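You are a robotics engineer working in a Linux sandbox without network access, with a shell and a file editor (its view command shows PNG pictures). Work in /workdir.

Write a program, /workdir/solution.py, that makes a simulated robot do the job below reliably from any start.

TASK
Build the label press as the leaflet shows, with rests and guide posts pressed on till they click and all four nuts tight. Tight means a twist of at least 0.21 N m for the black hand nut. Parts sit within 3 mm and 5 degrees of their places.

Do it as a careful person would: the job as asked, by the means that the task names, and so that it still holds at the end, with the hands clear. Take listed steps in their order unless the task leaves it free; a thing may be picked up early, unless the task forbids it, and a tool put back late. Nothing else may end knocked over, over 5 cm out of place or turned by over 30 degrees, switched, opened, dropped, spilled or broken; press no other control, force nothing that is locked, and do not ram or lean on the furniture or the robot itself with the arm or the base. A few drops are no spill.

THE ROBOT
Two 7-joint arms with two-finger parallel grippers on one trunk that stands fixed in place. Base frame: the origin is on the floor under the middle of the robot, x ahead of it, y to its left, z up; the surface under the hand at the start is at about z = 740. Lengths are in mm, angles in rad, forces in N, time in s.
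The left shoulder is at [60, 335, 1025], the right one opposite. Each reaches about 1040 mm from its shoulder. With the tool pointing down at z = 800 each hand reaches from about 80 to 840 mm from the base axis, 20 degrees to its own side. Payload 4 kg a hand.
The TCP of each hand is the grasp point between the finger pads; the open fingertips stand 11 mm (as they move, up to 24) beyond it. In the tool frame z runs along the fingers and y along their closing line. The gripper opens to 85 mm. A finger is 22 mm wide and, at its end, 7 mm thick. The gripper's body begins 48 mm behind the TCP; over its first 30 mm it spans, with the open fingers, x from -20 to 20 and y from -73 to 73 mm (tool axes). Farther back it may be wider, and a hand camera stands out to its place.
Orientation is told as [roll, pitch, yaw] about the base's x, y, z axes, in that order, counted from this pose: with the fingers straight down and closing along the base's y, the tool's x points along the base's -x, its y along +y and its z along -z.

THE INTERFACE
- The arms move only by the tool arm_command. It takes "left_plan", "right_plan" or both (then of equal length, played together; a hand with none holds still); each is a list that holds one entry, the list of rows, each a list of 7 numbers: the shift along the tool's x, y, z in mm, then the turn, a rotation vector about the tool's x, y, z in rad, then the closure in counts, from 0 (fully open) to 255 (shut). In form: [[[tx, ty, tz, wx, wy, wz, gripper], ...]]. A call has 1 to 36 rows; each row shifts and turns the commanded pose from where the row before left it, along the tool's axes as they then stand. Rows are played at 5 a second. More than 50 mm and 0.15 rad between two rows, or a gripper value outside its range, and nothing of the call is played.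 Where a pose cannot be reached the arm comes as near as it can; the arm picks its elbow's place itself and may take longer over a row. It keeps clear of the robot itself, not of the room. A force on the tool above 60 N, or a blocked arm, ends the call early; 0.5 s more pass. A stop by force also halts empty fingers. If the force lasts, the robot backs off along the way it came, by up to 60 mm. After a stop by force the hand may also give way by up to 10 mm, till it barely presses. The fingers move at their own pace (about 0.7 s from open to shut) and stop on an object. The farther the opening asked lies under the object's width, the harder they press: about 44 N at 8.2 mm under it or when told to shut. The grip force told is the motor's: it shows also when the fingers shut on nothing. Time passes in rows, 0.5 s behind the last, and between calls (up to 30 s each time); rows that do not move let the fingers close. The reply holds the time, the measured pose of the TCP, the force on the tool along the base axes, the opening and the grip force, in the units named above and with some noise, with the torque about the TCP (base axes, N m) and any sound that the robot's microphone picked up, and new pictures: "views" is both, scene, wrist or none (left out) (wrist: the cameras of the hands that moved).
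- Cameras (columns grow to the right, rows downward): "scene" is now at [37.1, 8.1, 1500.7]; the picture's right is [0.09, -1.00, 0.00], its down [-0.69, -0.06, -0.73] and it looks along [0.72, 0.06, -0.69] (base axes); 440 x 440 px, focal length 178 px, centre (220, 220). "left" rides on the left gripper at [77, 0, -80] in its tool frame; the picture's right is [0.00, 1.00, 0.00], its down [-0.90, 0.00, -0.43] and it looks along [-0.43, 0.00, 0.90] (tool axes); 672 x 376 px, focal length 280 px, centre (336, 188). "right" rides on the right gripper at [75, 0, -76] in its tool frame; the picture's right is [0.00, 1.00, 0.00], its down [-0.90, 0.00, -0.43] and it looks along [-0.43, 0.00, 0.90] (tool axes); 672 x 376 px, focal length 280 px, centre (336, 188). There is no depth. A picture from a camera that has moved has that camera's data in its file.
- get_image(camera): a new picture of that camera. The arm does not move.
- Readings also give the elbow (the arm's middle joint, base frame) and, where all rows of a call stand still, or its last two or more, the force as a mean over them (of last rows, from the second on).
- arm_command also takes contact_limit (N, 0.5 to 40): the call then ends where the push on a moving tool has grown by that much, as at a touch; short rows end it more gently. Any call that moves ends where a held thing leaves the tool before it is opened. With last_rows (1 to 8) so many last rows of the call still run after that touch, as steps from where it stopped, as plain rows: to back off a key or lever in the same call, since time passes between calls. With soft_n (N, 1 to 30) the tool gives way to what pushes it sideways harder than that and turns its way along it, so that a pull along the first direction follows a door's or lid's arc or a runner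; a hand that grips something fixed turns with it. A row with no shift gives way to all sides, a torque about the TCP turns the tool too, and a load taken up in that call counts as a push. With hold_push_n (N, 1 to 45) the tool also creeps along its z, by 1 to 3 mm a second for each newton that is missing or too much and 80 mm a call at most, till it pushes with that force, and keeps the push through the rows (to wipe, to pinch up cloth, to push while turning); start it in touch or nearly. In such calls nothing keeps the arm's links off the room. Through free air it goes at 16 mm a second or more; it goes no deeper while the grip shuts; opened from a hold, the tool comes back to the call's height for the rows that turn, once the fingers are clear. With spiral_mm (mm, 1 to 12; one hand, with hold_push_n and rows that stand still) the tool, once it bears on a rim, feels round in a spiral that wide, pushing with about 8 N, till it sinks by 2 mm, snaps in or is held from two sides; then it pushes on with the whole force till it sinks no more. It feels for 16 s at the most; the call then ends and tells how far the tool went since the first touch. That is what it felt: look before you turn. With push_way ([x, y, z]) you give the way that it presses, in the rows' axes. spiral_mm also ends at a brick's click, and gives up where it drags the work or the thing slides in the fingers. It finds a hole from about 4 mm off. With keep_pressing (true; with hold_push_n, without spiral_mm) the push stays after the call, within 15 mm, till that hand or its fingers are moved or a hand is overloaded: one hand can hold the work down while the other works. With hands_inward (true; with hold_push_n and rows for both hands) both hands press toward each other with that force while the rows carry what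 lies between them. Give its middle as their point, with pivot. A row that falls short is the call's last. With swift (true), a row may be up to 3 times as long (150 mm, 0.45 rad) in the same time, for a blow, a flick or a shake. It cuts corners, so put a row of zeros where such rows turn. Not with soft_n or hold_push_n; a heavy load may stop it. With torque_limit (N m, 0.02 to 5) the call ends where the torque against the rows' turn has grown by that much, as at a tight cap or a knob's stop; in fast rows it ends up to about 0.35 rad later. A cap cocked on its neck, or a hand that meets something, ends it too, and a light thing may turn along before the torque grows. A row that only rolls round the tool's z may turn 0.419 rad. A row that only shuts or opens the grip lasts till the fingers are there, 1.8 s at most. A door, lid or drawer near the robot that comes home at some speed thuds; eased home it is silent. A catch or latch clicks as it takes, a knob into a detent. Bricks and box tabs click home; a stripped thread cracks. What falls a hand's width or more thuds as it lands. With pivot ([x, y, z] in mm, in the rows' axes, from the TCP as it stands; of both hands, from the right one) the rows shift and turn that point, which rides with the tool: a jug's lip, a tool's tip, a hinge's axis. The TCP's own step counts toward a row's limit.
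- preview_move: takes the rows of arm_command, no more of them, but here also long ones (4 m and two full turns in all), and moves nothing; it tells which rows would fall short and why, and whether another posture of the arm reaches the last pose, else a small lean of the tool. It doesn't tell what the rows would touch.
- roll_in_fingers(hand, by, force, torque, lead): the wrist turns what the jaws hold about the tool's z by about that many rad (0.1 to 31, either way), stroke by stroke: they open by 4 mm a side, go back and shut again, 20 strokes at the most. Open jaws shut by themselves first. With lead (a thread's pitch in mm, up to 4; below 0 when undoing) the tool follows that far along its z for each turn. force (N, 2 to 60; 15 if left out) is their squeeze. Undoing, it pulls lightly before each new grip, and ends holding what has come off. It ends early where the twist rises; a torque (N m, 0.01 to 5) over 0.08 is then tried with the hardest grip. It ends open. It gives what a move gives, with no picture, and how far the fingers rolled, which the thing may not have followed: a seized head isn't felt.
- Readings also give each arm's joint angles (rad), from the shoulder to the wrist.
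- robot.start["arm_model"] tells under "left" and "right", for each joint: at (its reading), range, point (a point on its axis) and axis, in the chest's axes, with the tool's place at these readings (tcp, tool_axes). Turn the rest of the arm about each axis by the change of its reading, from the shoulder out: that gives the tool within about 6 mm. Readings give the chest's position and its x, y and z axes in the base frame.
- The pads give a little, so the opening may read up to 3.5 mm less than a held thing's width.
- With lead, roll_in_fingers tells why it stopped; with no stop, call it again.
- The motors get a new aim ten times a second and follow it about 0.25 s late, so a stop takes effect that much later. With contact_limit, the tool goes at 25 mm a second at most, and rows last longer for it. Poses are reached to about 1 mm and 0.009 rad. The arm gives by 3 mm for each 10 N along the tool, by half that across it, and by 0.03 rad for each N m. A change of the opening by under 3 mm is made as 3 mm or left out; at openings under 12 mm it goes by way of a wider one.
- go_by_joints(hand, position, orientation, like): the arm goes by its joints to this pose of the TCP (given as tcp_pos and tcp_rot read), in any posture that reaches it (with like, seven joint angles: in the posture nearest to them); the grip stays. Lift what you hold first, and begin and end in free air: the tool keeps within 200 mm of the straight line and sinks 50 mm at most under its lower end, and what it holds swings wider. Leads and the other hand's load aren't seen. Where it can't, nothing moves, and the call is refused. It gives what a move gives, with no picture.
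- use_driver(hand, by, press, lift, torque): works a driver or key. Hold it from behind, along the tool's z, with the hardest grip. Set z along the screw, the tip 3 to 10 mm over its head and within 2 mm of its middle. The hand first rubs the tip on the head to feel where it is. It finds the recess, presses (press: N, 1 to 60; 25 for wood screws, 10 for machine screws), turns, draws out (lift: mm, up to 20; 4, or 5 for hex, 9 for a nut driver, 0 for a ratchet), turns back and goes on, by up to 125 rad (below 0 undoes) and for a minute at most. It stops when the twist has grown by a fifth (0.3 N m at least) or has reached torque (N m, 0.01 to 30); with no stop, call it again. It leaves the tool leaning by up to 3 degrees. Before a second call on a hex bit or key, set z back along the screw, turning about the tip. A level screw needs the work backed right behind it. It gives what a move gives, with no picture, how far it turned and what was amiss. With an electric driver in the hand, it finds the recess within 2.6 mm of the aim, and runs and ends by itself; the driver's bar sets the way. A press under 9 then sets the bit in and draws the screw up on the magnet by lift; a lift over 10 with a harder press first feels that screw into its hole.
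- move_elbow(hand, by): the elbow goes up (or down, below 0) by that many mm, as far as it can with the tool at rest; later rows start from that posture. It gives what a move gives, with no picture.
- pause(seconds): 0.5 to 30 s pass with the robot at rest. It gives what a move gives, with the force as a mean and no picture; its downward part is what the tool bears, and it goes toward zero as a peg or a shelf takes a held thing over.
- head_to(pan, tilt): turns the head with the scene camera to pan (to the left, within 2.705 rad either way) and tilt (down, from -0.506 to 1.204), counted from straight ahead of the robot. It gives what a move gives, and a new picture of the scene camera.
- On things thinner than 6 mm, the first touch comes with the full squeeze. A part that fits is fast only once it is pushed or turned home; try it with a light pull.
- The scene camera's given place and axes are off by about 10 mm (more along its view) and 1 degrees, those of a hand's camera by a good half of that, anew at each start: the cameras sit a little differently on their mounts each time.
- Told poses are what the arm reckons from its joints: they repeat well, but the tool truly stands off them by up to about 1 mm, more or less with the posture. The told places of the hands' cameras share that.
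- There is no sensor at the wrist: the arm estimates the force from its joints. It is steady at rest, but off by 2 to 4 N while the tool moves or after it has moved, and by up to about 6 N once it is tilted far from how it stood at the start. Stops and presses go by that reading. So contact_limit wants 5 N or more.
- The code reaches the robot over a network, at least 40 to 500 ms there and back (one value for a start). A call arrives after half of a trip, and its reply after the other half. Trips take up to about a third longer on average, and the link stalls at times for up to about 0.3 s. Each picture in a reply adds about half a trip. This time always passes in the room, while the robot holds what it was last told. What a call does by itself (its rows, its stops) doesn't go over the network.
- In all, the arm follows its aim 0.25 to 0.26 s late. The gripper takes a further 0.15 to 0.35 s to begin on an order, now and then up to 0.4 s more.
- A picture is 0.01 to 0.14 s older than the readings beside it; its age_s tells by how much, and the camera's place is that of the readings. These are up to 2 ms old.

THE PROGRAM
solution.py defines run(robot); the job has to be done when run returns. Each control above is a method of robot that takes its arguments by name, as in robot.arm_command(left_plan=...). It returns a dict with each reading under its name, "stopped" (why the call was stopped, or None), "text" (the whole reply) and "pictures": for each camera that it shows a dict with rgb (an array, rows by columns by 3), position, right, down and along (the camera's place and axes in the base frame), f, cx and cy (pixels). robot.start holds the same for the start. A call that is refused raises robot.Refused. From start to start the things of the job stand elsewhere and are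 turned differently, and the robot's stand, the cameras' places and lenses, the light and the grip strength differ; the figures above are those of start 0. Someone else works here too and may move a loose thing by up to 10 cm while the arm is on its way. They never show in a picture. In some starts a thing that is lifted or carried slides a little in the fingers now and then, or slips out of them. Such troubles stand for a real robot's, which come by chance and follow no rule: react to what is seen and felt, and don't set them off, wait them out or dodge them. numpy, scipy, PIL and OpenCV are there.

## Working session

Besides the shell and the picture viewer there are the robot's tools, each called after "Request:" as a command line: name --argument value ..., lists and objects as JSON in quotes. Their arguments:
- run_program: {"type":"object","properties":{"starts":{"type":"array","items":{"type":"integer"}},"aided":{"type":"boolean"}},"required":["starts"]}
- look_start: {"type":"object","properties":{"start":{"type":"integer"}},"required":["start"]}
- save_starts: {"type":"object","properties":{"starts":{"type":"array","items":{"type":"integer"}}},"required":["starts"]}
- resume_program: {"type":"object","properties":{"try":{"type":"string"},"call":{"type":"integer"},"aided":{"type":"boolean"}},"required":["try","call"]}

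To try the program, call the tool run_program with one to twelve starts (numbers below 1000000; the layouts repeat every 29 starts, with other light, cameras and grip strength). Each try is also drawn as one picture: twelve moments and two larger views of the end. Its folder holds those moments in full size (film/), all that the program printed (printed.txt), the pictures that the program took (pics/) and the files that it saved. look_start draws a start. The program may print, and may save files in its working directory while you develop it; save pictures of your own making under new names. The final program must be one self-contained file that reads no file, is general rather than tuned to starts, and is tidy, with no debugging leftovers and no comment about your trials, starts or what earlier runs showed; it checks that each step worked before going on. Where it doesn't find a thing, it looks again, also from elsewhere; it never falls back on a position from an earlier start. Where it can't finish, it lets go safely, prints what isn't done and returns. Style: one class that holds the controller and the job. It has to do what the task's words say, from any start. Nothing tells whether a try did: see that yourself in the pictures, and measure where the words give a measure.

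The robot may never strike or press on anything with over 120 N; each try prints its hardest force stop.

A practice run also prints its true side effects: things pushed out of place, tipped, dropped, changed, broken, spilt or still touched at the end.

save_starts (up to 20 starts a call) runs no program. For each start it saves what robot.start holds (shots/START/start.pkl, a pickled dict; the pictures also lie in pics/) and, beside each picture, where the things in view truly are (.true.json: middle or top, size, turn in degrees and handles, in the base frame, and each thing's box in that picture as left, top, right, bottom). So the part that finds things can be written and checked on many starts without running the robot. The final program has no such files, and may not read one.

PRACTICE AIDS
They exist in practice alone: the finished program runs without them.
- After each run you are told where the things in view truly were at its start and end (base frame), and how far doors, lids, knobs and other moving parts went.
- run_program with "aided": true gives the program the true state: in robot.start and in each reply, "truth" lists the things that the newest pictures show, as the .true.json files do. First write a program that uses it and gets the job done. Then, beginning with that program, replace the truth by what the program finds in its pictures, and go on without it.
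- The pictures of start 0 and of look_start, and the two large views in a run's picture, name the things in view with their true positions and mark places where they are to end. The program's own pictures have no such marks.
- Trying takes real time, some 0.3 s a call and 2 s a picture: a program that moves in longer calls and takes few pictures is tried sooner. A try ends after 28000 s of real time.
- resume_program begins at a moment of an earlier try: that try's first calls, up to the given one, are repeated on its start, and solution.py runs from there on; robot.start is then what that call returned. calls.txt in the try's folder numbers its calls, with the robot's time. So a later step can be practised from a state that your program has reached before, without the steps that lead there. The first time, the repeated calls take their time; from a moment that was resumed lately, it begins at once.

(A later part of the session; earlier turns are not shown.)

```bash
cd /workdir && cat src/d_fit.py src/e_find.py
```

```text
# ---------------------------------------------------------------- fitting shapes to pictures
# A view has image, camera (pose: right, down, along), f, centre, tool and opening.

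def project(view, points, camera=None):
    local = carry(inverse(view.camera if camera is None else camera), points)
    return view.centre + view.f * local[..., :2] / np.maximum(local[..., 2:], 1.0)


def on_level(view, pixels, z):
    """Where the rays through the pixels meet the level z."""
    pixels = (np.asarray(pixels, float) - view.centre) / view.f
    rays = np.concatenate([pixels, np.ones_like(pixels[..., :1])], -1) @ view.camera[:3, :3].T
    eye = view.camera[:3, 3]
    return eye + rays * (z - eye[2]) / np.minimum(rays[..., 2:], -1e-3)


def pick_up(image, pixels):
    """The image at (rows, columns, 2) sub-pixel places."""
    pixels = pixels.astype(np.float32)
    return cv2.remap(image, pixels[..., 0], pixels[..., 1], cv2.INTER_LINEAR,
                     borderMode=cv2.BORDER_REPLICATE)


def in_sight(view, points, others=(), border=4):
    """Which points are in the picture and behind neither the hand nor the others."""
    pixels, eye = project(view, points), view.camera[:3, 3]
    seen = ((pixels > border) & (pixels < np.array(view.image.shape[1::-1]) - border - 1)).all(1)
    for form, frame in [(gripper_shape(view.opening), view.tool), *others]:
        back = inverse(frame)
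        seen[seen] = ~hidden(form, carry(back, points[seen]), carry(back, eye), slack=-1.2)
    return seen


def visible_edges(view, form, frame, others=()):
    """The samples that should show, their pixels, and the picture's normals there.
    Of twin edges that run together in the picture only the nearer one counts."""
    eye = carry(inverse(frame), view.camera[:3, 3])
    edges = edges_from(form, eye)
    edges = edges[~hidden(form, edges[:, :3], eye)]
    edges = edges[in_sight(view, carry(frame, edges[:, :3]), others)]
    pixels, along, twin = (project(view, carry(frame, edges[:, :3] + step))
                           for step in (0, 0.1 * edges[:, 3:6], edges[:, 8:] * (0, 0, 1)))
    normals = (along - pixels)[:, ::-1] * (1, -1) / np.maximum(norm(along - pixels), 1e-9)[:, None]
    apart = abs(((twin - pixels) * normals).sum(1))
    edges[(apart > 1) & (apart < 4), 7] *= 0.3
    clear = (edges[:, 8] * (eye[2] - edges[:, 2]) <= 0) | (apart > 4)
    return edges[clear], pixels[clear], normals[clear]


def edge_strength(view, edges, pixels, normals, reach):
    """How much the picture looks like each edge, at half-pixel offsets along its normal."""
    count = int(2 * reach)
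    offsets = np.arange(-count - 5, count + 6) / 2
    places = pixels[:, None] + offsets[:, None] * normals[:, None]
    beside = normals[:, None, ::-1] * (1, -1)
    profile = sum(pick_up(view.image, places + k * beside) for k in (-1, 0, 1)) / 3
    step = norm(profile[:, 6:-4] - profile[:, 4:-6] + profile[:, 7:-3] - profile[:, 3:-7]) / 2
    red = profile[..., 0]
    ridge = (red[:, 4:-6] + red[:, 5:-5] + red[:, 6:-4]) / 3 - (red[:, :-10] + red[:, 10:]) / 2
    return offsets[5:-5], np.where(edges[:, 6:7] > 0, np.maximum(ridge, 0), step)


def match_edges(view, form, frame, others, reach):
    """For each sample that should show, the nearby place in the picture where it does."""
    edges, pixels, normals = visible_edges(view, form, frame, others)
    match = SimpleNamespace(points=edges[:, :3], normals=normals, targets=pixels,
                            expected=edges[:, 7], weights=edges[:, 7], offsets=np.zeros(0))
    if len(edges):
        offsets, strength = edge_strength(view, edges, pixels, normals, reach + 0.5)
        before, here, after = strength[:, :-2], strength[:, 1:-1], strength[:, 2:]
        peaks = (here >= before) & (here > after) & (here > view.grain)
        worth = peaks * np.sqrt(here) * np.exp(-0.5 * (offsets[1:-1] / reach) ** 2)
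        best = np.arange(len(edges)), worth.argmax(1)
        bend = np.minimum(before[best] - 2 * here[best] + after[best], -1e-6)
        match.offsets = offsets[1:-1][best[1]] + np.clip(
            0.25 * (before[best] - after[best]) / bend, -0.25, 0.25)
        match.targets = pixels + match.offsets[:, None] * normals
        match.weights = edges[:, 7] * peaks[best] * np.minimum(here[best] / (4 * view.grain), 1)
    return match


def misfit(view, match, frame, camera=None):
    return ((project(view, carry(frame, match.points), camera) - match.targets)
            * match.normals).sum(1)


def solve(residuals, weights, start, spread, scale):
    """Robust least squares; each unknown is expected within its spread of zero."""
    x, prior = np.array(start, float), 1 / np.square(spread)
    now = residuals(x)
    nudge = np.minimum(spread, 1.0) * 1e-3
    slope = np.stack([(residuals(x + step) - now) / step.sum() for step in np.diag(nudge)], 1)
    change = np.zeros(len(x))
    for _ in range(5):
        trust = weights / (1 + ((now + slope @ change) / scale) ** 2) ** 2
        change = -np.linalg.solve(slope.T * trust @ slope + np.diag(prior),
                                  slope.T * trust @ now + prior * x)
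    return x + change


def fit(views, form, frame, spread, others=(), reaches=(4, 3, 2, 1.5), about=None):
    """Moves a shape onto its edges in the views. It shifts and turns in the frame `about`
    (else its own) by about `spread`: three lengths, three angles.
    Gives the pose, the share of its edges that were found, and how many should show."""
    about = frame if about is None else about
    back, x = inverse(about) @ frame, np.zeros(6)

    def moved(x):
        return about @ pose(x[:3], x[3:]) @ back

    def residuals(x):
        return np.concatenate([misfit(view, match, moved(x)) for view, match in zip(views, matches)])

    for reach in reaches:
        matches = [match_edges(view, form, moved(x), others, reach) for view in views]
        weights = np.concatenate([match.weights for match in matches])
        x = solve(residuals, weights, x, np.maximum(spread, 1e-4), max(0.8, reach / 2))
    expected = np.concatenate([match.expected for match in matches])
    found = expected @ ((weights > 0) & (np.abs(residuals(x)) < 1.0))
    return moved(x), found / max(expected.sum(), 1e-6), expected.sum()


def search(view, form, frames, reach, others=()):
    """Coarse start for a fit: the best of the frames, each shifted level by up to reach mm."""
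    if view.tensor is None:
        dx, dy = (cv2.Sobel(view.image, cv2.CV_32F, *way) / 4 for way in ((1, 0), (0, 1)))
        tensor = np.dstack([(dx * dx).sum(2), (dx * dy).sum(2), (dy * dy).sum(2)])
        tensor /= (tensor[..., :1] + tensor[..., 2:]) + (4 * view.grain) ** 2
        view.tensor = cv2.GaussianBlur(tensor, (0, 0), 1.0)
    best, best_score = frames[0], -np.inf
    for frame in frames:
        edges, pixels, normals = visible_edges(view, form, frame, others)
        if len(edges) < 6:
            continue
        few = slice(None, None, 1 + len(edges) // 150)
        points, weights, (nx, ny) = carry(frame, edges[few, :3]), edges[few, 7], normals[few].T
        step = 1.6 * norm(points.mean(0) - view.camera[:3, 3]) / view.f
        ticks = np.arange(-int(reach / step), int(reach / step) + 1) * step
        shifts = np.array([(x, y, 0) for x in ticks for y in ticks])
        xx, xy, yy = np.moveaxis(pick_up(view.tensor, project(view, points + shifts[:, None])), 2, 0)
        across = xx * nx * nx + 2 * xy * nx * ny + yy * ny * ny
        scores = (1.5 * across - 0.5 * (xx + yy)) @ weights / (weights.sum() + 10)
        if scores.max() > best_score:
            best, best_score = shifted(frame, shifts[scores.argmax()]), scores.max()
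    return best


def solve_mount(views, matches, board):
    """The camera's offset from its told pose, and the board's pose, that suit all views."""
    def unpack(x):
        return pose(x[:3], x[3:6]), board @ flat(*x[6:])

    def residuals(x):
        offset, frame = unpack(x)
        return np.concatenate([misfit(view, match, frame, view.told @ offset)
                               for view, match in zip(views, matches)])

    x, weights = np.zeros(10), np.concatenate([match.weights for match in matches])
    spread = np.array([5, 5, 10, 0.01, 0.01, 0.01, 30, 30, 2, 0.1]) / 4
    for scale in (100, 20, 5, 1.5, 1.5):
        x = solve(residuals, weights, x, spread, scale)
    return unpack(x)


# ---------------------------------------------------------------- finding parts by colour

def colour_masks(view):
    """One mask for each colour of part, with the light's cast and level taken from the table."""
    if view.masks is None:
        r, g, b = np.moveaxis(view.image + 1, 2, 0)
        table = (r < 0.92 * g) & (r > 0.62 * g) & (b < 0.95 * g) & (b > 0.62 * g) & (g > 60)
        level = np.median(view.image[table], 0) if table.mean() > 0.01 else (120, 152, 117)
        r, g, b = 0.79 * r / level[0], g / level[1], 0.77 * b / level[2]
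        grey = (np.abs(r / g - 1.02) < 0.13) & (np.abs(b / g - 0.98) < 0.16)
        yellow = (r > 0.95 * g) & (r < 1.7 * g) & (b < 0.62 * g) & (b < 0.5 * r) & (g > 0.25)
        masks = {
            "table": table,
            "brown": (r > 1.12 * g) & (r < 1.7 * g) & (b > 0.7 * g) & (g < 0.9) & (g > 0.15),
            "wood": (r > 1.1 * g) & (r < 1.6 * g) & (b < 0.8 * g) & (b > 0.35 * g) & (g > 0.45),
            "steel": grey & (g > 0.45),
            "white": grey & (g > 0.8),
            "yellow": yellow,
            "brass": yellow | ((r > 0.9 * g) & (b < 1.1 * g) & (g > 0.9)),
            "blue": (b > 1.25 * g) & (b > 1.6 * r),
            "red": (r > 1.9 * g) & (r > 0.45),
            "black": (grey & (g < 0.75)) | ((np.maximum(r, g) < 0.25) & (r < 1.2 * g)),
        }
        view.masks = {name: mask.astype(np.float32) for name, mask in masks.items()}
    return view.masks


def colour_share(view, form, frame, others=(), colour=None):
    """How much of what should show of a shape has this colour, or else its own."""
    points = surface_of(getattr(form, "coloured", form))
    points = points[~hidden(form, points, carry(inverse(frame), view.camera[:3, 3]))]
    points = carry(frame, points)
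    points = points[in_sight(view, points, others)]
    if not len(points):
        return 0.0
    return pick_up(colour_masks(view)[colour or form.colour], project(view, points)[None]).mean()


def lookalikes(view, form, things):
    return [thing for thing in things if colour_share(view, *thing, colour=form.colour) > 0.25]


def colour_peaks(view, form, level, others):
    """Poses on a level at which a shape's footprint covers its colour, best first."""
    size = radius_of(form)
    cell = max(1.5, size / 30)
    x0, x1, y0, y1 = TABLE_AREA
    grid = np.stack(np.meshgrid(np.arange(x0 - 50, x1, cell), np.arange(y0, y1, cell), [level],
                                indexing="ij"), -1)[:, :, 0]
    pixels = project(view, grid)
    inside = ((pixels > 0) & (pixels < view.image.shape[1::-1])).all(2)
    if not inside.any():
        return []
    window = np.ix_(inside.any(1), inside.any(0))
    grid, pixels, inside = grid[window], pixels[window], inside[window]
    colour = pick_up(colour_masks(view)[form.colour], pixels) * (inside & (grid[..., 0] > x0))
    coloured = colour > 0
    colour[coloured] *= in_sight(view, grid[coloured], others)
    ticks = np.arange(-int(size / cell) - 3, int(size / cell) + 4) * cell
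    below = np.stack(np.meshgrid(ticks, ticks, [-100], indexing="ij"), -1).reshape(-1, 3)
    yaws = np.arange(0, min(form.period, np.pi) - 0.01, ROUND if size < 40 else rad(6))
    scores = []
    for yaw in yaws:
        core = hidden(getattr(form, "coloured", form), carry(flat(0, 0, 0, -yaw), below),
                      np.array([0, 0, 1e6]), slack=0).astype(np.float32).reshape(len(ticks), -1)
        rim = cv2.dilate(core, np.ones((7, 7))) - core
        scores.append(cv2.filter2D(colour, -1, core / core.sum() - 0.6 * rim / rim.sum(),
                                   borderType=cv2.BORDER_CONSTANT))
    score, best = np.max(scores, 0), np.argmax(scores, 0)
    peaks = []
    while len(peaks) < form.count + 3 and score.max() > 0.25:
        at = np.unravel_index(score.argmax(), score.shape)
        peaks.append(flat(*grid[at], yaws[best[at]]))
        score[norm(grid - grid[at]) < max(12, 0.3 * size)] = 0
    return peaks


def refit(view, form, frame, reach, others=()):
    """A part at rest, looked for within reach mm of the frame; gives what fit gives."""
    about = pose(frame[:3, 3])
    step = 0 if form.period == ROUND and abs(frame[2, 2]) > 0.99 else 1.5 / radius_of(form)
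    turns = np.arange(-3, 4) * step if step else [0]
    frames = [about @ flat(0, 0, 0, turn) @ inverse(about) @ frame for turn in turns]
    frame = search(view, form, frames, reach, others)
    return fit([view], form, frame, (3, 3, 0.2, 0, 0, step), others, about=pose(frame[:3, 3]))


def shows_whole(view, form, frame, others=()):
    """Whether a part would lie within the picture, near enough and mostly uncovered."""
    points = carry(frame, form.edges[:, :3])
    pixels, eye = project(view, points), view.camera[:3, 3]
    return (((pixels > 2) & (pixels < np.array(view.image.shape[1::-1]) - 3)).all()
            and norm(frame[:2, 3] - eye[:2]) < eye[2] - frame[2, 3]
            and in_sight(view, points, others).mean() > 0.7)


def overlap(a, b):
    """Whether two things, each a shape and its pose, take up the same room."""
    return any(distance_to(*one, carry(frame, 0.8 * surface_of(form) + 0.2 * middle_of(form))) < -0.5
               for one, (form, frame) in ((a, b), (b, a)))


def confirm(view, form, frame, reach, others=(), least=0.75):
    """The share of a part's edges that show near the frame (0 if it isn't there), and its pose."""
    frame, share, _ = refit(view, form, frame, reach, others)
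    there = (share > least and shows_whole(view, form, frame, others)
             and colour_share(view, form, frame, others) > 0.2)
    return share * there, frame


def detect(view, form, others=()):
    """The poses of the parts of a kind that the view shows upright on the table, best first."""
    found = [confirm(view, form, peak @ flat(0, 0, -form.face, turn), 6 + 0.15 * radius_of(form),
                     others)
             for peak in colour_peaks(view, form, TABLE + form.face, others)
             for turn in ((0, np.pi) if form.period > np.pi else (0,))]
    return [frame for share, frame in sorted(found, key=lambda item: -item[0]) if share]


def stray_colour(view, form, things):
    """The mask of a shape's colour, less the hand and the known things of that colour."""
    mask = colour_masks(view)[form.colour].copy()
    points = on_level(view, np.c_[columns, rows], TABLE)
    mask[rows, columns] = (in_sight(view, points, lookalikes(view, form, things))
                           & (points[:, 0] > TABLE_AREA[0]))
    return cv2.GaussianBlur(cv2.morphologyEx(mask, cv2.MORPH_CLOSE, np.ones((15, 15))), (0, 0), 1.5)


def colour_poses(views, form, near, things):
    """Poses of any tilt near a place in which a shape has its colour in all views, best first.
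    A swarm of random poses is shaken less and less, while the worse ones are dropped."""
    masks = [stray_colour(view, form, things) for view in views]
    chance, count = np.random.default_rng(0), 20000
    body = chance.choice(surface_of(getattr(form, "coloured", form)) - middle_of(form), 80)

    def worth(places, turns):
        points = body @ turns.transpose(0, 2, 1) + places[:, None]
        colour = sum(pick_up(mask, project(view, points)) for view, mask in zip(views, masks))
        return (colour / len(views) - 0.2 * np.maximum(TABLE - points[..., 2], 0)).mean(1)

    def shaken(turns, by):
        return Rotation.from_rotvec(chance.normal(0, by, (len(turns), 3))).as_matrix() @ turns

    places = chance.uniform((-70, -70, 0), (70, 70, 80), (count, 3)) + (*near[:2], TABLE)
    turns = shaken(np.tile(np.eye(3), (count, 1, 1)), chance.choice((0.1, 3), (count, 1)))
    turns = shaken(turns, (0, 0, 10))
    scores = worth(places, turns)
    for step, keep in zip(np.geomspace(10, 0.7, 50), np.geomspace(2000, 30, 50)):
        best = np.argsort(-scores)[:int(keep)]
        places, turns, scores = places[best], turns[best], scores[best]
        new_places = places + chance.normal(0, step, places.shape)
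        new_turns = shaken(turns, step / radius_of(form))
        new_scores = worth(new_places, new_turns)
        gain = new_scores > scores
        places[gain], turns[gain], scores[gain] = new_places[gain], new_turns[gain], new_scores[gain]
    return [pose(places[i], turns[i]) @ pose(-middle_of(form))
            for i in np.argsort(-scores) if scores[i] > 0.25]


def levelled(form, frame):
    """The nearest pose in which a part lies flat on one of its faces."""
    up = frame[2, :3]
    on_its_side = form.period == ROUND and abs(up[2]) < 0.7
    face = up * ((1, 1, 0) if on_its_side else np.abs(up) == np.abs(up).max())
    axis = np.cross(face / norm(face), up)
    return about_point(frame, middle_of(form), axis / np.sinc(np.arcsin(norm(axis)) / np.pi))


def detect_fallen(views, form, near, things):
    """The pose of a part that lies in any way near a place, or None."""
    middle, found = middle_of(form), []
    spread = (5, 5, 5, *[4 / radius_of(form)] * 3)
    for rough in colour_poses(views, form, near, things)[:12]:
        for start in (rough, levelled(form, rough)):
            for turn in ((0, 0, 0), (np.pi, 0, 0), (0, np.pi, 0), (0, 0, np.pi))[
                    :4 if form.period > np.pi else 2]:
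                frame = about_point(start, middle, turn)
                frame, share, count = fit(views, form, frame, spread, things, (6, 4, 3, 2, 1.5),
                                          pose(carry(frame, middle)))
                if share > 0.6:
                    found.append(((share - 0.5) * count * (1 + 0.02 * frame[2, 2]), frame))
    if not found:
        return None
    frame = max(found, key=lambda item: item[0])[1]
    if alike(frame, levelled(form, frame), 1e3, 1.5 / radius_of(form)):
        frame = levelled(form, frame)
    gap = lowest(form, frame) - TABLE
    return raised(frame, -gap) if gap < 3 else frame


def table_edge(view):
    """The x at which the table begins."""
    x, y = view.camera[0, 3] + np.arange(-150, 0), view.camera[1, 3] + np.arange(-250, 251, 5)
    grid = np.stack(np.meshgrid(x, y, [TABLE], indexing="ij"), -1)[:, :, 0]
    share = pick_up(colour_masks(view)["table"], project(view, grid)).mean(1)
    return x[np.nonzero(share < 0.15 * share.max())[0].max(initial=0)]


def on_table(board):
    return flat(*board[:2, 3], BOARD_TOP, yaw_of(board))


def sight_board(view, guess, turns):
    """The board near the guess, as a camera shows it whose pose is only roughly known."""
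    frames = [shifted(guess, (0, 0, z)) @ flat(0, 0, 0, turn)
              for z in range(-20, 21, 5) for turn in turns]
    frame = search(view, BOARD, frames, 20)
    return fit([view], BOARD, frame, (5, 5, 5, 0.02, 0.02, 0.02), (), (5, 4, 3, 2, 1.5))


def detect_board(view):
    """The board's pose, or None."""
    for peak in colour_peaks(view, BOARD, BOARD_TOP, ())[:2]:
        for quarters in (0, 2, 1, 3):
            frame, share, count = sight_board(view, peak @ flat(0, 0, 0, quarters * QUARTER),
                                              np.arange(-4, 5) * 0.02)
            if share > 0.8 and count > 150:
                return on_table(frame)
    return None
```

```bash
cd /workdir && cat src/f_arm.py src/g_ctl.py src/h_1_look.py
```

```text
# ---------------------------------------------------------------- reach and ways

SIDE = {"left": 1, "right": -1}
WRIST = 309.5                        # from the TCP back to the wrist's centre
REACH = 718.0                        # from the shoulder to the wrist's centre
LEAN = rad(25)                       # at this lean the hand's camera looks straight down
LEANS = (LEAN, rad(35), rad(12))
HOVER = 75.0
CLEARANCE = 14.0


def heading_of(tool):
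    return np.arctan2(tool[0, 1], -tool[1, 1])


def from_shoulder(hand, point):
    return point - np.array([60, 335 * SIDE[hand], 1025])


def bearing(hand, point):
    x, y, _ = from_shoulder(hand, point)
    return np.arctan2(y, x)


def stretch(hand, tool):
    """How far the wrist stands from the shoulder; infinite beyond the last joint's range."""
    wrist = carry(tool, (0, 0, -WRIST))
    twisted = abs(heading_of(tool) - bearing(hand, wrist)) > rad(150)
    return np.inf if twisted else norm(from_shoulder(hand, wrist))


def within_reach(hand, tool, reach=REACH):
    """The tool pose, drawn level toward the shoulder as far as is needed."""
    arm = from_shoulder(hand, carry(tool, (0, 0, -WRIST)))
    share = np.sqrt(reach ** 2 - arm[2] ** 2) / norm(arm[:2])
    return shifted(tool, arm * (1, 1, 0) * min(0, share - 1))


def between(start, goal, share):
    """A tool pose on the way from start to goal; the heading never passes the back."""
    a, b = heading_of(start), heading_of(goal)
    first, last = flat(0, 0, 0, -a) @ start, flat(0, 0, 0, -b) @ goal
    turned = first @ pose(turn=share * turn_of(inverse(first) @ last))
    turned = flat(0, 0, 0, a + share * (b - a)) @ turned
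    return pose((start + share * (goal - start))[:3, 3], turned[:3, :3])


def way(start, goal, step):
    """Tool poses, one for each row, at most step mm apart; quick ways begin and end slowly."""
    turn = sum(norm(turn_of(inverse(between(start, goal, s)) @ between(start, goal, s + 0.25)))
               for s in (0, 0.25, 0.5, 0.75))
    count = int(np.ceil(max(norm((goal - start)[:3, 3]) / step, turn / 0.13) - 1e-3))
    sizes = np.ones(count) if step < 10 or count == 0 else np.array([0.4, *np.ones(count), 0.3])
    return [between(start, goal, share) for share in np.cumsum(sizes) / max(sizes.sum(), 1)]


def points_of(things):
    return np.vstack([carry(frame, surface_of(form)) for form, frame in things])


def skimming(tools, load, things):
    """The tool poses, each at the height where the load's points pass clear over the things."""
    def cells(points):
        return tuple(np.clip((points[:, :2] + (0, 800)) // 4, 0, 399).astype(int).T)

    points, ground = points_of(things), np.full((400, 400), TABLE)
    np.maximum.at(ground, cells(points), points[:, 2])
    ground = cv2.dilate(ground, np.ones((9, 9)))
    heights = np.array([tool[2, 3] + CLEARANCE + (ground[cells(moved)] - moved[:, 2]).max()
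                        for tool in tools for moved in [carry(tool, load)]])
    rows_apart = np.abs(np.subtract.outer(*[np.arange(len(tools))] * 2))
    heights = (heights - 24 * np.maximum(rows_apart - 1, 0)).max(1)
    return [raised(tool, height - tool[2, 3]) for tool, height in zip(tools, heights)]


# ---------------------------------------------------------------- grips

def closure_for(opening):
    return float(np.interp(opening, (0, 18.4, 35.2, 52.4, 68.3, 85), (255, 200, 150, 100, 50, 0)))


def grip_pose(grip, lean):
    """The tool's pose in a part's frame."""
    x, y, z, heading, width = grip
    tool = tool_pose((0, 0, 0), heading, lean)
    behind = np.interp(lean, (0, rad(20)), (11, 4))
    corner = carry(flat(x, y, z, heading), (-behind, 0, 0))
    return shifted(tool, corner - carry(tool, (-11, 0, fingertip(width))))


def level_grips(form, frame, lean, new_lean):
    """Grips with a level closing line across a part that lies in any way, as (tool, width).
    The fingers stay over the part's underside, also when they have swung to the new lean."""
    points, middle = carry(frame, surface_of(form)), carry(frame, middle_of(form))
    axes = frame[:3, :3].T
    if form.period == ROUND and abs(axes[2, 2]) > 0.99:
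        headings = np.arange(-4, 5) * rad(30)
    else:
        axes = [axes[2], np.cross(axes[2], (0, 0, 1))] if form.period == ROUND else axes
        headings = [np.arctan2(sign * x, -sign * y) for x, y, z in axes for sign in (-1, 1)
                    if abs(z) < np.hypot(x, y)]
    for heading in headings:
        tool = tool_pose(middle, heading, lean)
        width = np.ptp(points @ tool[:3, 1])
        if width < 70:
            tool = tool @ pose((0, 0, 5 - fingertip(width)))
            for each in (new_lean, lean):
                up = tool[:3, :3] @ tool_pose(middle, heading, each)[2, :3]
                corners = carry(tool, [(x, 0, fingertip(width)) for x in (-11, 11)])
                tool = shifted(tool, up * max(0, (points @ up).min() + 2 - (corners @ up).min()))
            yield tool, width


def awkwardness(hand, tool, opening, obstacles):
    """The cost of a tool pose: infinite out of reach or too close to the obstacle points."""
    far = max(stretch(hand, tool), stretch(hand, raised(tool, 40)))
    if far > REACH or lowest(hand_shape(round(opening)), tool) < TABLE + 0.5:
        return np.inf
    within = 55 + opening / 2 if abs(tilt_of(tool) - rad(160)) < rad(20.5) and tool[2, 0] > -0.1 else 320
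    near = obstacles[np.square(obstacles - tool[:3, 3]).sum(1) < within ** 2]
    room = distance_to(hand_shape(round(opening)), tool, near)
    return (np.inf if room < 1 else 3 * max(0, 8 - room) + 0.2 * max(0, far - 690)
            + 4 * abs(heading_of(tool) - bearing(hand, tool[:3, 3])))


def best_turn(hand, form, frame, tool_in_part, opening, obstacles):
    """Of the turns that leave a part the same, the best for this hand: (cost, turn)."""
    turns = [flat(0, 0, 0, turn) for turn in np.arange(0, 2 * np.pi - 0.01, form.period)]
    costs = [awkwardness(hand, frame @ turn @ tool_in_part, opening, obstacles) for turn in turns]
    return min(costs), turns[np.argmin(costs)]


def cheapest(plans):
    return min((plan for plan in plans if plan and plan.cost < np.inf),
               key=lambda plan: plan.cost, default=None)


def camera_pose(picture):
    axes = np.array([picture["right"], picture["down"], picture["along"]]).T
    return pose(picture["position"], Rotation.from_matrix(axes).as_matrix())


# ---------------------------------------------------------------- the controller and the job

FINGERS_DOWN = np.diag([-1.0, 1.0, -1.0])


class PressBuilder:
    """Drives the two arms and builds the press. A loose part has a frame, a fitted one a place
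    on the board, a missing one neither. What does not work out raises RuntimeError."""

    def __init__(self, robot):
        self.robot = robot
        self.reading = robot.start
        self.aim = {hand: self.tool(hand) for hand in SIDE}
        self.closure = {hand: 0.0 for hand in SIDE}
        self.mount = {hand: inverse(self.tool(hand)) @ camera_pose(robot.start["pictures"][hand])
                      for hand in SIDE}
        self.offset = {hand: np.eye(4) for hand in SIDE}
        self.board = self.board_home = None
        self.edge = np.inf
        self.parts = [SimpleNamespace(form=form, frame=None, place=None, last=None, fallen=False)
                      for form in PARTS for _ in range(form.count)]
        self.held = None
        self.clicked = False

    # ------------------------------------------------------------ moving

    def tool(self, hand):
        turn = Rotation.from_euler("xyz", self.reading[hand + "_tcp_rot"]).as_matrix()
        return pose(self.reading[hand + "_tcp_pos"], turn @ FINGERS_DOWN)

    def opening(self, hand):
        return self.reading[hand + "_opening"]

    def call(self, control, **arguments):
        """Works a control; gives why it stopped early, or an empty text."""
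        self.reading = getattr(self.robot, control)(**arguments)
        self.clicked |= bool(re.search(r"heard:.*(snap|click)", self.reading["text"]))
        return self.reading["stopped"] or ""

    def play(self, ways, **options):
        """Takes each hand through its tool poses, one a row; gives why it stopped early."""
        stopped = ""
        for first in range(0, max(len(poses) for poses in ways.values()), 36):
            plans = {}
            for hand, poses in ways.items():
                poses = [self.aim[hand], *poses[first:first + 36]]
                steps = [inverse(a) @ b for a, b in zip(poses, poses[1:])]
                plans[hand + "_plan"] = [[[*step[:3, 3].tolist(), *turn_of(step).tolist(),
                                           self.closure[hand]] for step in steps]]
            stopped = self.call("arm_command", **plans, **options)
            for hand, poses in ways.items():
                self.aim[hand] = poses[first:first + 36][-1]
                if stopped or not alike(self.tool(hand), self.aim[hand], 15, 0.1):
                    self.aim[hand] = self.tool(hand)
            if self.held and ("left the tool" in stopped or not self.grips(self.held)):
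                plan, self.held = self.held, None
                self.lose(plan.part, self.tool(plan.hand) @ plan.held)
                raise RuntimeError(f"the {plan.part.form.name} slipped out of the fingers")
            if stopped:
                break
        return stopped

    def move(self, hand, *goals, step=42.0, **options):
        poses = [self.aim[hand]]
        for goal in goals:
            poses += way(poses[-1], goal, step)
        poses = [within_reach(hand, tool) for tool in poses[1:] + poses[-1:]]
        return self.play({hand: poses}, **options)

    def touch(self, hand, goal, limit, step=1.5):
        """Goes toward the goal till it meets that force; gives the height that is left."""
        self.aim[hand] = self.tool(hand)
        self.move(hand, goal, step=step, contact_limit=limit)
        return self.tool(hand)[2, 3] - goal[2, 3]

    def travel(self, hand, goal):
        """Goes up clear of everything, across, and down to the goal."""
        ends = [raised(end, max(0, 870 - end[2, 3])) for end in (self.aim[hand], goal)]
        if self.move(hand, *ends, goal):
            raise RuntimeError(f"the {hand} arm met something on its way")

    def set_jaws(self, hand, opening):
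        self.closure[hand] = closure_for(opening)
        self.play({hand: [self.aim[hand]]})

    def home(self, hand):
        return tool_pose((490, 530 * SIDE[hand], 980), 0, LEAN)

    def park(self, *hands):
        for hand in hands:
            if not alike(self.aim[hand], self.home(hand), 30, 0.2):
                self.travel(hand, self.home(hand))

    def go_over(self, hand, goal):
        """Brings an empty hand to the goal, open, with the other one out of the way."""
        self.park(*(other for other in SIDE if other != hand))
        self.closure[hand] = 0.0
        self.travel(hand, goal)

    def settle(self, hand):
        """Takes the arm to its usual posture, with the camera riding on top of the hand."""
        goal = self.home(hand)
        angles = Rotation.from_matrix(goal[:3, :3] @ FINGERS_DOWN).as_euler("xyz")
        self.call("go_by_joints", hand=hand, position=goal[:3, 3].tolist(),
                  orientation=angles.tolist(), like=[0, 0.4, 0, 1.8, 0, 0.5, 0])
        self.aim[hand] = self.tool(hand)

    # ------------------------------------------------------------ looking

    def look(self, hand):
        picture = self.robot.get_image(camera=hand)["pictures"][hand]
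        told = camera_pose(picture)
        return SimpleNamespace(
            image=cv2.GaussianBlur(picture["rgb"].astype(np.float32), (0, 0), 0.6),
            f=picture["f"], centre=np.array([picture["cx"], picture["cy"]]) - 0.5, grain=4.0,
            told=told, camera=told @ self.offset[hand], tool=self.tool(hand),
            opening=self.opening(hand), tensor=None, masks=None)

    def look_at(self, hand, target, distance, heading=0.0, lean=LEAN):
        """Looks at the target with the hand's camera, or from as near to there as it can."""
        tool = tool_pose((0, 0, 0), heading, lean)
        tool = shifted(tool, target - carry(tool @ self.mount[hand], (0, 0, distance)))
        self.go_over(hand, within_reach(hand, raised(tool, max(0, 848 - tool[2, 3])), REACH - 10))
        return self.look(hand)

    def look_round(self, point):
        """Close views of a point from above and from three sides."""
        hand = "left" if point[1] > 0 else "right"
        return [self.look_at(hand, point, 220, bearing(hand, point) + rad(heading), rad(lean))
                for heading, lean in ((-65, 55), (0, 25), (0, 0), (65, 55))]

    def loose(self, form=None):
        return [part for part in self.parts
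                if part.frame is not None and (form is None or part.form is form)]

    def fitted(self):
        return [part for part in self.parts if part.place is not None]

    def filled(self, place):
        return any(alike(part.place, place, 1, 1) for part in self.fitted())

    def missing(self):
        return [part for part in self.parts if part.frame is None and part.place is None
                and not (self.held and self.held.part is part)]

    def things(self, but=None):
        """The board and all the known parts, each as (shape, pose)."""
        poses = [(part, self.board @ part.place) for part in self.fitted()]
        poses += [(part, part.frame) for part in self.loose()]
        if self.held:
            poses.append((self.held.part, self.tool(self.held.hand) @ self.held.held))
        return [(BOARD, self.board)] + [(part.form, frame) for part, frame in poses
                                        if part is not but]

    def lose(self, part, frame, fallen=True):
        """Notes that a part is somewhere near the frame; a fallen one may lie in any way."""
        part.frame, part.last, part.fallen = None, frame[:3, 3], fallen

    def take_in(self, view, wanted=None):
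        """Brings the poses of the loose parts up to date; the wanted one has to show."""
        for part in self.loose():
            others = self.things(but=part)
            if part is wanted or shows_whole(view, part.form, part.frame, others):
                share, frame = confirm(view, part.form, part.frame, 7, others, 0.62)
                if share:
                    part.frame = frame
                elif part is wanted or colour_share(view, part.form, part.frame, others) < 0.15:
                    self.lose(part, part.frame, fallen=False)
        for form in PARTS:
            parts = [part for part in self.missing() if part.form is form and not part.fallen]
            for frame in detect(view, form, self.things()) if parts else ():
                if parts and not any(overlap((form, frame), thing) for thing in self.things()):
                    parts.pop(0).frame = frame

    def look_closely(self, part, point):
        """Makes out from several sides whether, and how, a missing part lies near a point."""
        frame = detect_fallen(self.look_round(point), part.form, point, self.things())
        if frame is not None:
            part.frame, part.fallen = frame, False

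    def find(self, part):
        """Looks for a missing part, first where it last was, then all over the table."""
        spots = [(x, y, TABLE) for x in (620, 820) for y in (-520, -340, -120, 120, 340, 520)]
        if part.last is not None:
            spots = [part.last] + sorted(spots, key=lambda spot: norm(spot - part.last))
        for closely in (True,) if part.fallen else (False, True):
            for spot in spots:
                hand = "left" if spot[1] > 0 else "right"
                view = self.look_at(hand, spot, 290, -0.4 * SIDE[hand] * closely)
                self.take_in(view)
                if closely:
                    others = lookalikes(view, part.form, self.things())
                    for peak in colour_peaks(view, part.form, TABLE, others)[:2]:
                        if part.frame is None:
                            self.look_closely(part, peak[:3, 3] + (0, 0, 15))
                if part.frame is not None:
                    return
        raise RuntimeError(f"a {part.form.name} cannot be found")

    def calibrate(self, hand):
        """Finds the board, and from several views of it how the camera truly sits on the hand."""
        side = SIDE[hand]
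        for x, y in ((770, 0), (680, 0), (770, 150), (770, -150)):
            view = self.look_at(hand, (x, y, BOARD_TOP), 290, rad(-15) * side)
            board = detect_board(view)
            if board is not None:
                break
        else:
            raise RuntimeError("the board cannot be found")
        views, matches = [], []
        for ahead, distance, heading, lean in ((0, 0, 0, 0), (-30, 200, -70, 25), (0, 220, 20, 45),
                                               (-40, 190, -30, 8), (0, 190, -20, 30)):
            if distance:
                view = self.look_at(hand, board[:3, 3] + (ahead, 0, 0), distance,
                                    rad(heading) * side, rad(lean))
            frame, share, _ = sight_board(view, board, (-0.02, 0, 0.02))
            if share > 0.8:
                views.append(view)
                matches.append(match_edges(view, BOARD, frame, (), 1.5))
                self.offset[hand], board = solve_mount(views, matches, on_table(board))
        if len(views) < 3:
            raise RuntimeError(f"the {hand} camera could not be calibrated")
        self.board = self.board_home = on_table(board)

    def survey(self):
        """Finds the board, the table's edge and the parts."""
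        for hand in SIDE:
            self.settle(hand)
        for hand, side in SIDE.items():
            self.calibrate(hand)
            for x, y, heading in ((600, 60, -20), (620, 360, 0), (810, 330, 0)):
                view = self.look_at(hand, (x, y * side, TABLE), 290, rad(heading) * side)
                self.take_in(view)
                if x < 700:
                    self.edge = min(self.edge, table_edge(view))

    def see_board(self, view, others=(), reach=12):
        """The board's pose as this view shows it, with all that is fitted to it."""
        press = merged([(BOARD, np.zeros(3))]
                       + [(part.form, part.place[:3, 3]) for part in self.fitted()])
        spread = (3, 3, 1, 0.004, 0.004, 0.02)
        frame, share, count = fit([view], press, self.board, spread, others, (6, 4, 3, 2, 1.5))
        if share < 0.6:
            turned = [self.board @ flat(0, 0, 0, turn)
                      for turn in np.arange(-reach // 4, reach // 4 + 1) * 0.015]
            frame = search(view, press, turned, reach, others)
            frame, share, count = fit([view], press, frame, spread, others)
        if share < 0.5 or count < 40:
            raise RuntimeError("the board is not where it was")
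        self.board = on_table(frame)
        return frame
```

```bash
cd /workdir && cat src/h_2_hands.py src/h_3_job.py
```

```text
    # ------------------------------------------------------------ picking up and setting down
    # A plan has the part, the hand, the width gripped, the opening to come with, and the tool's
    # pose in the part's frame; once the part is taken, held is the part's pose in the tool's.

    def obstacles(self, form, frame, but=None):
        """The points around a part's pose that the hand might meet."""
        points = points_of(self.things(but))
        return points[(points[:, 2] > lowest(form, frame) + 1) & (norm(points - frame[:3, 3]) < 320)]

    def plan(self, part, goal, leans=LEANS):
        """The best plan to bring an upright part to the goal, or None."""
        form, plans = part.form, []
        here, there = (self.obstacles(form, frame, part) for frame in (part.frame, goal))
        for hand, grip, lean in product(SIDE, form.grips, leans):
            tool, width = grip_pose(grip, lean), grip[4]
            drop, goal_turn = best_turn(hand, form, goal, tool, width + 8, there)
            for gap in (16, 9) if drop < np.inf else ():
                pick, turn = best_turn(hand, form, part.frame, tool, width + gap, here)
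                plans.append(SimpleNamespace(
                    cost=pick + drop + 16 - gap + 8 * abs(lean - leans[0]) + 0.03 * width,
                    part=part, hand=hand, width=width, opening=width + gap, tool=turn @ tool,
                    goal_turn=goal_turn @ inverse(turn)))
        return cheapest(plans)

    def pick(self, plan):
        """Looks at the part from above and takes it; tells whether the hand now holds it."""
        hand, part, before = plan.hand, plan.part, plan.part.frame
        for height in np.arange(HOVER, 200, 25):
            lookout = raised(before @ plan.tool, height)
            edges = carry(inverse(lookout @ self.mount[hand]) @ before, part.form.edges[:, :3])
            if (np.abs(edges[:, :2]) < edges[:, 2:] * (1.05, 0.55)).all():
                break
        self.go_over(hand, lookout)
        self.take_in(self.look(hand), part)
        return (not self.missing() and alike(before, part.frame, 12, 0.3)
                and awkwardness(hand, part.frame @ plan.tool, plan.opening,
                                self.obstacles(part.form, part.frame, part)) < np.inf
                and self.grasp(plan))

    def come_down(self, hand, tool, opening):
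        """Brings the open fingers down round something; tells whether they got there."""
        self.aim[hand], self.closure[hand] = self.tool(hand), closure_for(opening)
        return not self.move(hand, raised(tool, 40)) and self.touch(hand, tool, 10, 4) < 3

    def grasp(self, plan):
        hand, part = plan.hand, plan.part
        if self.come_down(hand, part.frame @ plan.tool, plan.opening):
            self.set_jaws(hand, 0)
            if self.grips(plan):
                plan.held = inverse(self.tool(hand)) @ part.frame
                self.held, part.frame = plan, None
                return True
        self.let_go(hand, plan.opening)
        self.lose(part, part.frame)
        return False

    def grips(self, plan):
        return 0.7 * plan.width < self.opening(plan.hand) < plan.width + 4

    def let_go(self, hand, opening, height=HOVER):
        self.held = None
        self.set_jaws(hand, opening)
        self.move(hand, raised(self.aim[hand], height))

    def bring(self, plan, frame):
        """Carries the held part to a pose, just high enough to pass over everything."""
        hand = plan.hand
        start, goal = self.aim[hand], frame @ inverse(plan.held)
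        load = points_of([(plan.part.form, plan.held), (hand_shape(round(plan.width)), np.eye(4))])
        across = skimming([within_reach(hand, tool) for tool in (start, *way(start, goal, 24))],
                          load, self.things(but=plan.part))
        tools = way(start, across[0], 20) + across[1:] + way(across[-1], goal, 20) + [goal]
        if self.play({hand: [within_reach(hand, tool) for tool in tools]}):
            raise RuntimeError(f"the {plan.part.form.name} met something on its way")

    def put_down(self, plan, spot):
        """Sets the held part down on the table."""
        self.bring(plan, raised(spot, CLEARANCE))
        self.take_in(self.look(plan.hand))
        left = self.touch(plan.hand, raised(spot, -4) @ inverse(plan.held), 8, 2) - 4
        self.let_go(plan.hand, plan.opening)
        plan.part.frame = spot
        if abs(left) > 3 or tilt_of(spot) > 0.1:
            self.lose(plan.part, spot)

    def free_spots(self, part, near, stances, keep_clear=(), room=35):
        """Poses on the table with room around them for a part, the nearest first."""
        things = self.things(but=part) + list(keep_clear)
        places = [(x, y) for x in range(560, 860, 25) for y in range(-500, 501, 25)]
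        for place, stance in product(sorted(places, key=lambda at: norm(at - near[:2])), stances):
            spot = pose((*place, 0), stance[:3, :3])
            spot = raised(spot, TABLE - lowest(part.form, spot))
            points = carry(spot, surface_of(part.form)[::5])
            if points[:, 0].min() > self.edge + 35 and all(
                    distance_to(*thing, points) > room for thing in things):
                yield spot

    def set_aside(self, part, near, keep_clear=(), suits=None):
        """Moves a loose part to the nearest spot that suits; tells whether there is one."""
        stances = [flat(0, 0, 0, yaw) for yaw in np.arange(0, part.form.period - 0.01, QUARTER)]
        for spot in islice(self.free_spots(part, near, stances, keep_clear), 300):
            plan = (suits is None or suits(spot)) and self.plan(part, spot)
            if plan:
                if self.pick(plan):
                    self.put_down(plan, spot @ plan.goal_turn)
                return True
        return False

    def take(self, form, goal, leans):
        """Picks up a part of this kind that can be brought to the goal; gives the plan.
        One that no hand can bring there directly is first set down within reach."""
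        def suits(spot):
            return self.plan(SimpleNamespace(form=form, frame=spot), goal, leans)

        for _ in range(8):
            self.account_for_parts()
            parts = sorted(self.loose(form), key=lambda part: norm((part.frame - goal)[:2, 3]))
            plan = cheapest(self.plan(part, goal, leans) for part in parts)
            if plan and self.pick(plan):
                return plan
            if not plan and not any(self.set_aside(part, goal[:3, 3], (), suits) for part in parts):
                self.stand_up(parts[0])
        raise RuntimeError(f"a {form.name} could not be picked up")

    # ------------------------------------------------------------ parts that have fallen

    def plan_turn(self, part, lean, new_lean):
        """The best plan to take a part at one lean and set it down at another, or None."""
        form, plans = part.form, []
        here = self.obstacles(form, part.frame, part)
        for hand, (tool, width) in product(SIDE, level_grips(form, part.frame, lean, new_lean)):
            costs = [awkwardness(hand, tool, width + gap, here) for gap in (14, 8)]
            held = inverse(tool) @ part.frame
            stances = [tool_pose((0, 0, 0), rad(heading), new_lean) @ held
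                       for heading in (0, -80, 80)]
            if min(costs) == np.inf or (lean != new_lean and stances[0][2, 2] < part.frame[2, 2] + 0.5):
                continue
            near = np.array([590, 335 * SIDE[hand]])
            for spot in islice(self.free_spots(part, near, stances, room=50), 30):
                cost = min(costs) + awkwardness(hand, spot @ inverse(held), width + 14,
                                                self.obstacles(form, spot, part))
                if cost < np.inf:
                    plans.append(SimpleNamespace(
                        cost=cost + 0.05 * norm((spot - part.frame)[:2, 3])
                        + carry(spot, middle_of(form))[2],
                        part=part, hand=hand, width=width, tool=inverse(held), spot=spot,
                        opening=width + (14 if costs[0] < np.inf else 8)))
                    break
        return cheapest(plans)

    def stand_up(self, part):
        """Gives a part a quarter turn toward upright; if it leans or lies too awkwardly for
        that, just lays it down in the open."""
        plan = None
        if alike(part.frame, levelled(part.form, part.frame), 1, 0.01):
            plan = cheapest(self.plan_turn(part, *rad(leans)) for leans in ((-25, 65), (65, -25)))
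        plan = plan or cheapest(self.plan_turn(part, lean, lean) for lean in (*LEANS, rad(50), 0))
        if not plan:
            raise RuntimeError(f"a {part.form.name} lies where it cannot be gripped")
        self.go_over(plan.hand, raised(part.frame @ plan.tool, HOVER))
        if self.grasp(plan):
            self.put_down(plan, plan.spot)
            self.lose(part, plan.spot)
        self.park(plan.hand)
        self.settle(plan.hand)

    def account_for_parts(self):
        """Finds the parts that are missing and stands up those that have fallen over."""
        for _ in range(len(self.parts) + 8):
            toppled = [part for part in self.loose()
                       if tilt_of(part.frame) > (0.6 if part.form.period > np.pi else 0.05)]
            if self.missing():
                self.find(self.missing()[0])
            elif toppled:
                self.stand_up(toppled[0])
            else:
                return
        raise RuntimeError("a part keeps falling over")

    # ------------------------------------------------------------ sliding the board

    def handle(self, hand, goal):
        """How a hand holds the board by a guide post or its bare pin: pose on the board, width."""
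        place = pose((-70, 105.5 * SIDE[hand], 0))
        grips = ([(x, 0, 4, 0, 19) for x in (0, -5, -10)] if self.filled(place)
                 else [(0, 0, 2.5, 0, 10)])
        points = carry(inverse(self.board), self.obstacles(POST, self.board @ place))
        points = points[norm(points[:, :2] - place[:2, 3]) > 11]
        plan = cheapest(
            SimpleNamespace(hand=hand, tool=tool, width=grip[4], cost=-grip[0] + sum(
                awkwardness(hand, board @ tool, grip[4] + 14, carry(board, points))
                for board in (self.board, goal)))
            for grip, lean, turn in product(grips, rad([25, 35, 45]), np.arange(-8, 9) * ROUND)
            for tool in [place @ flat(0, 0, 0, turn) @ grip_pose(grip, lean)])
        if not plan:
            raise RuntimeError("the board cannot be reached")
        return plan

    def lane(self, goal, count=6):
        """The board's poses on its way to the goal."""
        return [flat(*(self.board + share * (goal - self.board))[:3, 3],
                     (1 - share) * yaw_of(self.board) + share * yaw_of(goal))
                for share in np.linspace(0, 1, count)]

    def in_the_way(self, goal):
        """The loose parts that the board would meet, or come to stand too close to."""
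        return [part for part in self.loose() if any(
            distance_to(BOARD, board, carry(part.frame, surface_of(part.form))) < room
            for board, room in zip(self.lane(goal), (-2, 6, 6, 6, 6, 25)))
            and lowest(part.form, part.frame) < BOARD_TOP - 5]

    def slide_board(self, goal):
        """Slides the board over the table with both hands, unless its way proves not to be free."""
        plans = {hand: self.handle(hand, goal) for hand in SIDE}
        tools = {}
        for hand, plan in plans.items():
            self.closure[hand] = 0.0
            self.travel(hand, raised(self.board @ plan.tool, HOVER))
            view = self.look(hand)
            tools[hand] = self.see_board(view) @ plan.tool
            self.take_in(view)
        if self.missing() or self.in_the_way(goal):
            return
        if not all(self.come_down(hand, tools[hand], plan.width + 14) for hand, plan in plans.items()):
            raise RuntimeError("the board cannot be gripped")
        self.closure = {hand: closure_for(0) for hand in SIDE}
        self.play({hand: [self.aim[hand]] for hand in SIDE})
        if not all(self.grips(plan) for plan in plans.values()):
            raise RuntimeError("the board cannot be gripped")
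        start, ahead = self.board, (goal - self.board)[:3, 3]
        goal = shifted(goal, 3 * ahead / max(norm(ahead), 3))      # the arms give a little
        count = int(norm(ahead) / 8 + abs(yaw_of(goal) - yaw_of(start)) / 0.04) + 3
        self.play({hand: [board @ inverse(start) @ self.aim[hand] for board in self.lane(goal, count)]
                   for hand in SIDE})
        self.board = on_table(self.tool("left") @ inverse(plans["left"].tool))
        self.closure = {hand: closure_for(plans[hand].width + 14) for hand in SIDE}
        self.play({hand: [self.aim[hand]] for hand in SIDE})
        self.play({hand: [raised(self.aim[hand], z) for z in (10, 40, 75, 100)] for hand in SIDE})
        self.see_board(self.look("left"))

    def move_board(self, goals):
        """Clears the way to the one of the goals that takes least, and slides the board there."""
        for _ in range(12):
            self.account_for_parts()
            if any(alike(self.board, goal, 5, 0.04) for goal in goals):
                return
            goal = min(goals, key=lambda goal: len(self.in_the_way(goal)))
            parts = self.in_the_way(goal)
            if not parts:
                self.slide_board(goal)
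            elif not self.set_aside(parts[0], parts[0].frame[:3, 3],
                                    [(BOARD, board) for board in self.lane(goal)]):
                self.stand_up(parts[0])
        raise RuntimeError("the board could not be moved")

    def draw_board_near(self, form, goal, leans):
        """Keeps the board where the step can be done and its feet stay well on the table.
        The nuts need it close by, since they are turned with the hand straight down."""
        least, best, most = (105, 130, 500) if form.clicks or form is PLATEN else (92, 99, 140)
        if not (least < self.board[0, 3] - self.edge < most
                and self.plan(SimpleNamespace(form=form, frame=goal), goal, leans)):
            self.move_board([flat(self.edge + best, y, BOARD_TOP) for y in (0, 10, -10)])

    # ------------------------------------------------------------ fitting the parts

    def see_held(self, view, plan):
        """Measures how the part sits in the fingers."""
        form, frame = plan.part.form, view.tool @ plan.held
        about = flat(*carry(view.tool, (0, 0, 15))[:2], frame[2, 3], heading_of(view.tool))
        spread = (2, 2, 1.5, *np.array([2, 2, 6]) * 1e-4 * radius_of(form))
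        frame, share, _ = fit([view], form, frame, spread, (), (6, 4, 3, 2, 1.5), about)
        if share < 0.45:
            raise RuntimeError(f"the {form.name} is not in the fingers as it should be")
        plan.held = inverse(view.tool) @ frame
        return frame

    def line_up(self, plan, place, height):
        """Holds the part over its place on the board; gives the tool's pose with the part home."""
        hand, form = plan.hand, plan.part.form
        for _ in range(3):
            view = self.look(hand)
            held = self.see_held(view, plan)
            seat = self.see_board(view, [(form, held)]) @ place @ plan.goal_turn
            seat = flat(*seat[:3, 3], yaw_of(held if form.period == ROUND else seat))
            tool = seat @ inverse(plan.held)
            self.aim[hand] = view.tool
            if alike(seat, raised(held, seat[2, 3] - held[2, 3]), 3, 0.03):
                break
            self.move(hand, raised(tool, height))
        return tool

    def put_on(self, plan, place, entry):
        """Sets the held part onto its pins or studs; gives the tool's pose with the part home.
        Where the part comes down on their tips, it feels round for them."""
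        hand, form = plan.hand, plan.part.form
        limit, deepest, enough = ((7, entry - 7, entry - 2) if form is NUT else
                                  (15, -3, 0.6 * entry) if form.clicks else (15, -3, 2.5))
        for _ in range(3):
            tool = self.line_up(plan, place, entry + 12)
            self.move(hand, raised(tool, entry + 4), step=8)
            if self.touch(hand, raised(tool, deepest), limit) + deepest > enough:
                self.play({hand: [self.aim[hand]] * 5}, hold_push_n=max(8, limit - 3), spiral_mm=3,
                          push_way=(-self.tool(hand)[2, :3]).tolist())
                self.aim[hand] = self.tool(hand)
            if self.tool(hand)[2, 3] - tool[2, 3] < enough or form is NUT:
                return tool
            self.move(hand, raised(tool, entry + 12), step=8)
        raise RuntimeError(f"the {form.name} would not go on")

    def press_on(self, plan, tool):
        """Lets go of a rest or post and presses it down with the fingertips till it clicks."""
        hand = plan.hand
        top = carry(tool @ plan.held, (0, 0, plan.part.form.rods[:, 4].max()))
        press = shifted(tool, top - carry(tool, (-8, 0, fingertip(0))))
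        self.let_go(hand, plan.width + 8, 45)
        for force in (26, 33, 40):
            if not self.clicked:
                self.set_jaws(hand, 0)
                self.move(hand, raised(press, 12))
                self.touch(hand, raised(press, -18), force)
                self.move(hand, raised(press, 30))
        return self.clicked

    def tighten(self, plan, tool):
        """Screws the held nut down till the twist has twice risen to well over what is asked."""
        hand, turned, stops = plan.hand, 0.0, 0
        self.held = None
        while stops < 2 and turned < 100:
            before = self.reading[hand + "_joint angles"][6]
            stops += "rose to the torque" in self.call(
                "roll_in_fingers", hand=hand, by=31, lead=1.25, torque=0.42 if turned < 55 else 0.3)
            rolled = re.search(r"fingers rolled: (\S+)", self.reading["text"])
            turned += max(float(rolled[1]) if rolled else 0, 5)
            self.aim[hand], self.closure[hand] = self.tool(hand), closure_for(self.opening(hand))
            back = SIDE[hand] * (before - self.reading[hand + "_joint angles"][6])
            self.play({hand: [self.aim[hand] @ flat(0, 0, 0, turn)
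                              for turn in np.linspace(0, back, int(abs(back) / 0.35) + 2)]})
            self.move(hand, pose([*self.aim[hand][:2, 3], tool[2, 3] + 3], tool[:3, :3]), step=4)
        return stops > 0

    def sits(self, hand, form, place):
        """Whether the pictures show a part in its place; in doubt, from several sides."""
        views = [self.look(hand)]
        for _ in range(2):
            seat = self.see_board(views[0], [(form, self.board @ place)]) @ place
            frame, share, _ = fit(views, form, seat, (2, 2, 2, 0.02, 0.02, 0.02), self.things())
            if share > 0.6 and alike(seat, frame, 3, rad(4)):
                return True
            if len(views) == 1:
                views = self.look_round(seat[:3, 3])
        return False

    def fit_part(self, form, place, entry):
        """One step of the leaflet. A nut has to come tight, a rest or post has to click, and
        any other part has to show in its place."""
        if self.filled(place):
            return
        leans, reached = ((0.0,), raised(place, entry)) if form is NUT else (LEANS, place)
        self.account_for_parts()
        self.draw_board_near(form, self.board @ reached, leans)
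        plan = self.take(form, self.board @ reached, leans)
        hand, part = plan.hand, plan.part
        self.bring(plan, raised(self.board @ place @ plan.goal_turn, entry + 12))
        self.clicked = False
        tool = self.put_on(plan, place, entry)
        self.lose(part, self.board @ place)
        fasten = self.tighten if form is NUT else self.press_on if form.clicks else None
        if fasten and fasten(plan, tool):
            part.place = place
        self.let_go(hand, max(plan.width + 8, self.opening(hand)), (tool - self.aim[hand])[2, 3] + HOVER)
        self.set_jaws(hand, 85)
        if fasten:
            self.see_board(self.look(hand))
        elif self.sits(hand, form, place):
            part.place = place
        if part.place is None:
            raise RuntimeError(f"the {form.name} does not sit in its place")

    # ------------------------------------------------------------ the whole job

    def clear_hands(self):
        """Sets down what is held, and takes both hands up and away."""
        for hand in SIDE:
            self.aim[hand] = self.tool(hand)
        if self.held:
            plan = self.held
            now = self.tool(plan.hand) @ plan.held
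            for spot in self.free_spots(plan.part, now[:3, 3], [now]):
                if awkwardness(plan.hand, spot @ inverse(plan.held), plan.opening,
                               self.obstacles(plan.part.form, spot, plan.part)) < np.inf:
                    self.put_down(plan, spot)
                    self.lose(plan.part, spot)
                    break
        for hand in SIDE:
            if self.aim[hand][2, 3] < 900:
                self.let_go(hand, self.opening(hand) + 10, 50)
        self.park(*SIDE)

    def attempt(self, step):
        """Does a step; after a mishap it clears the hands, looks at the board and tries again."""
        for number in range(6):
            try:
                if number:
                    self.clear_hands()
                if number and self.board is not None:
                    self.see_board(self.look_at("left", self.board[:3, 3], 290, rad(-20)), (), 110)
                return step()
            except (RuntimeError, self.robot.Refused) as error:
                trouble = error
        raise trouble

    def steps(self):
        return [("look over the table", self.survey),
                *((f"fit a {form.name}", partial(self.fit_part, form, pose(place), entry))
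                  for form, place, entry in STEPS),
                ("slide the press back", lambda: self.move_board([self.board_home]))]

    def build(self):
        steps = self.steps()
        try:
            while steps:
                self.attempt(steps[0][1])
                steps.pop(0)
            print("The press is built.")
        except Exception as error:
            print(f"Stopped: {error}. Not done: {', '.join(name for name, _ in steps)}.")
        try:
            self.attempt(self.clear_hands)
        except Exception as error:
            print(f"The hands could not be taken clear: {error}.")


def run(robot):
    PressBuilder(robot).build()
```

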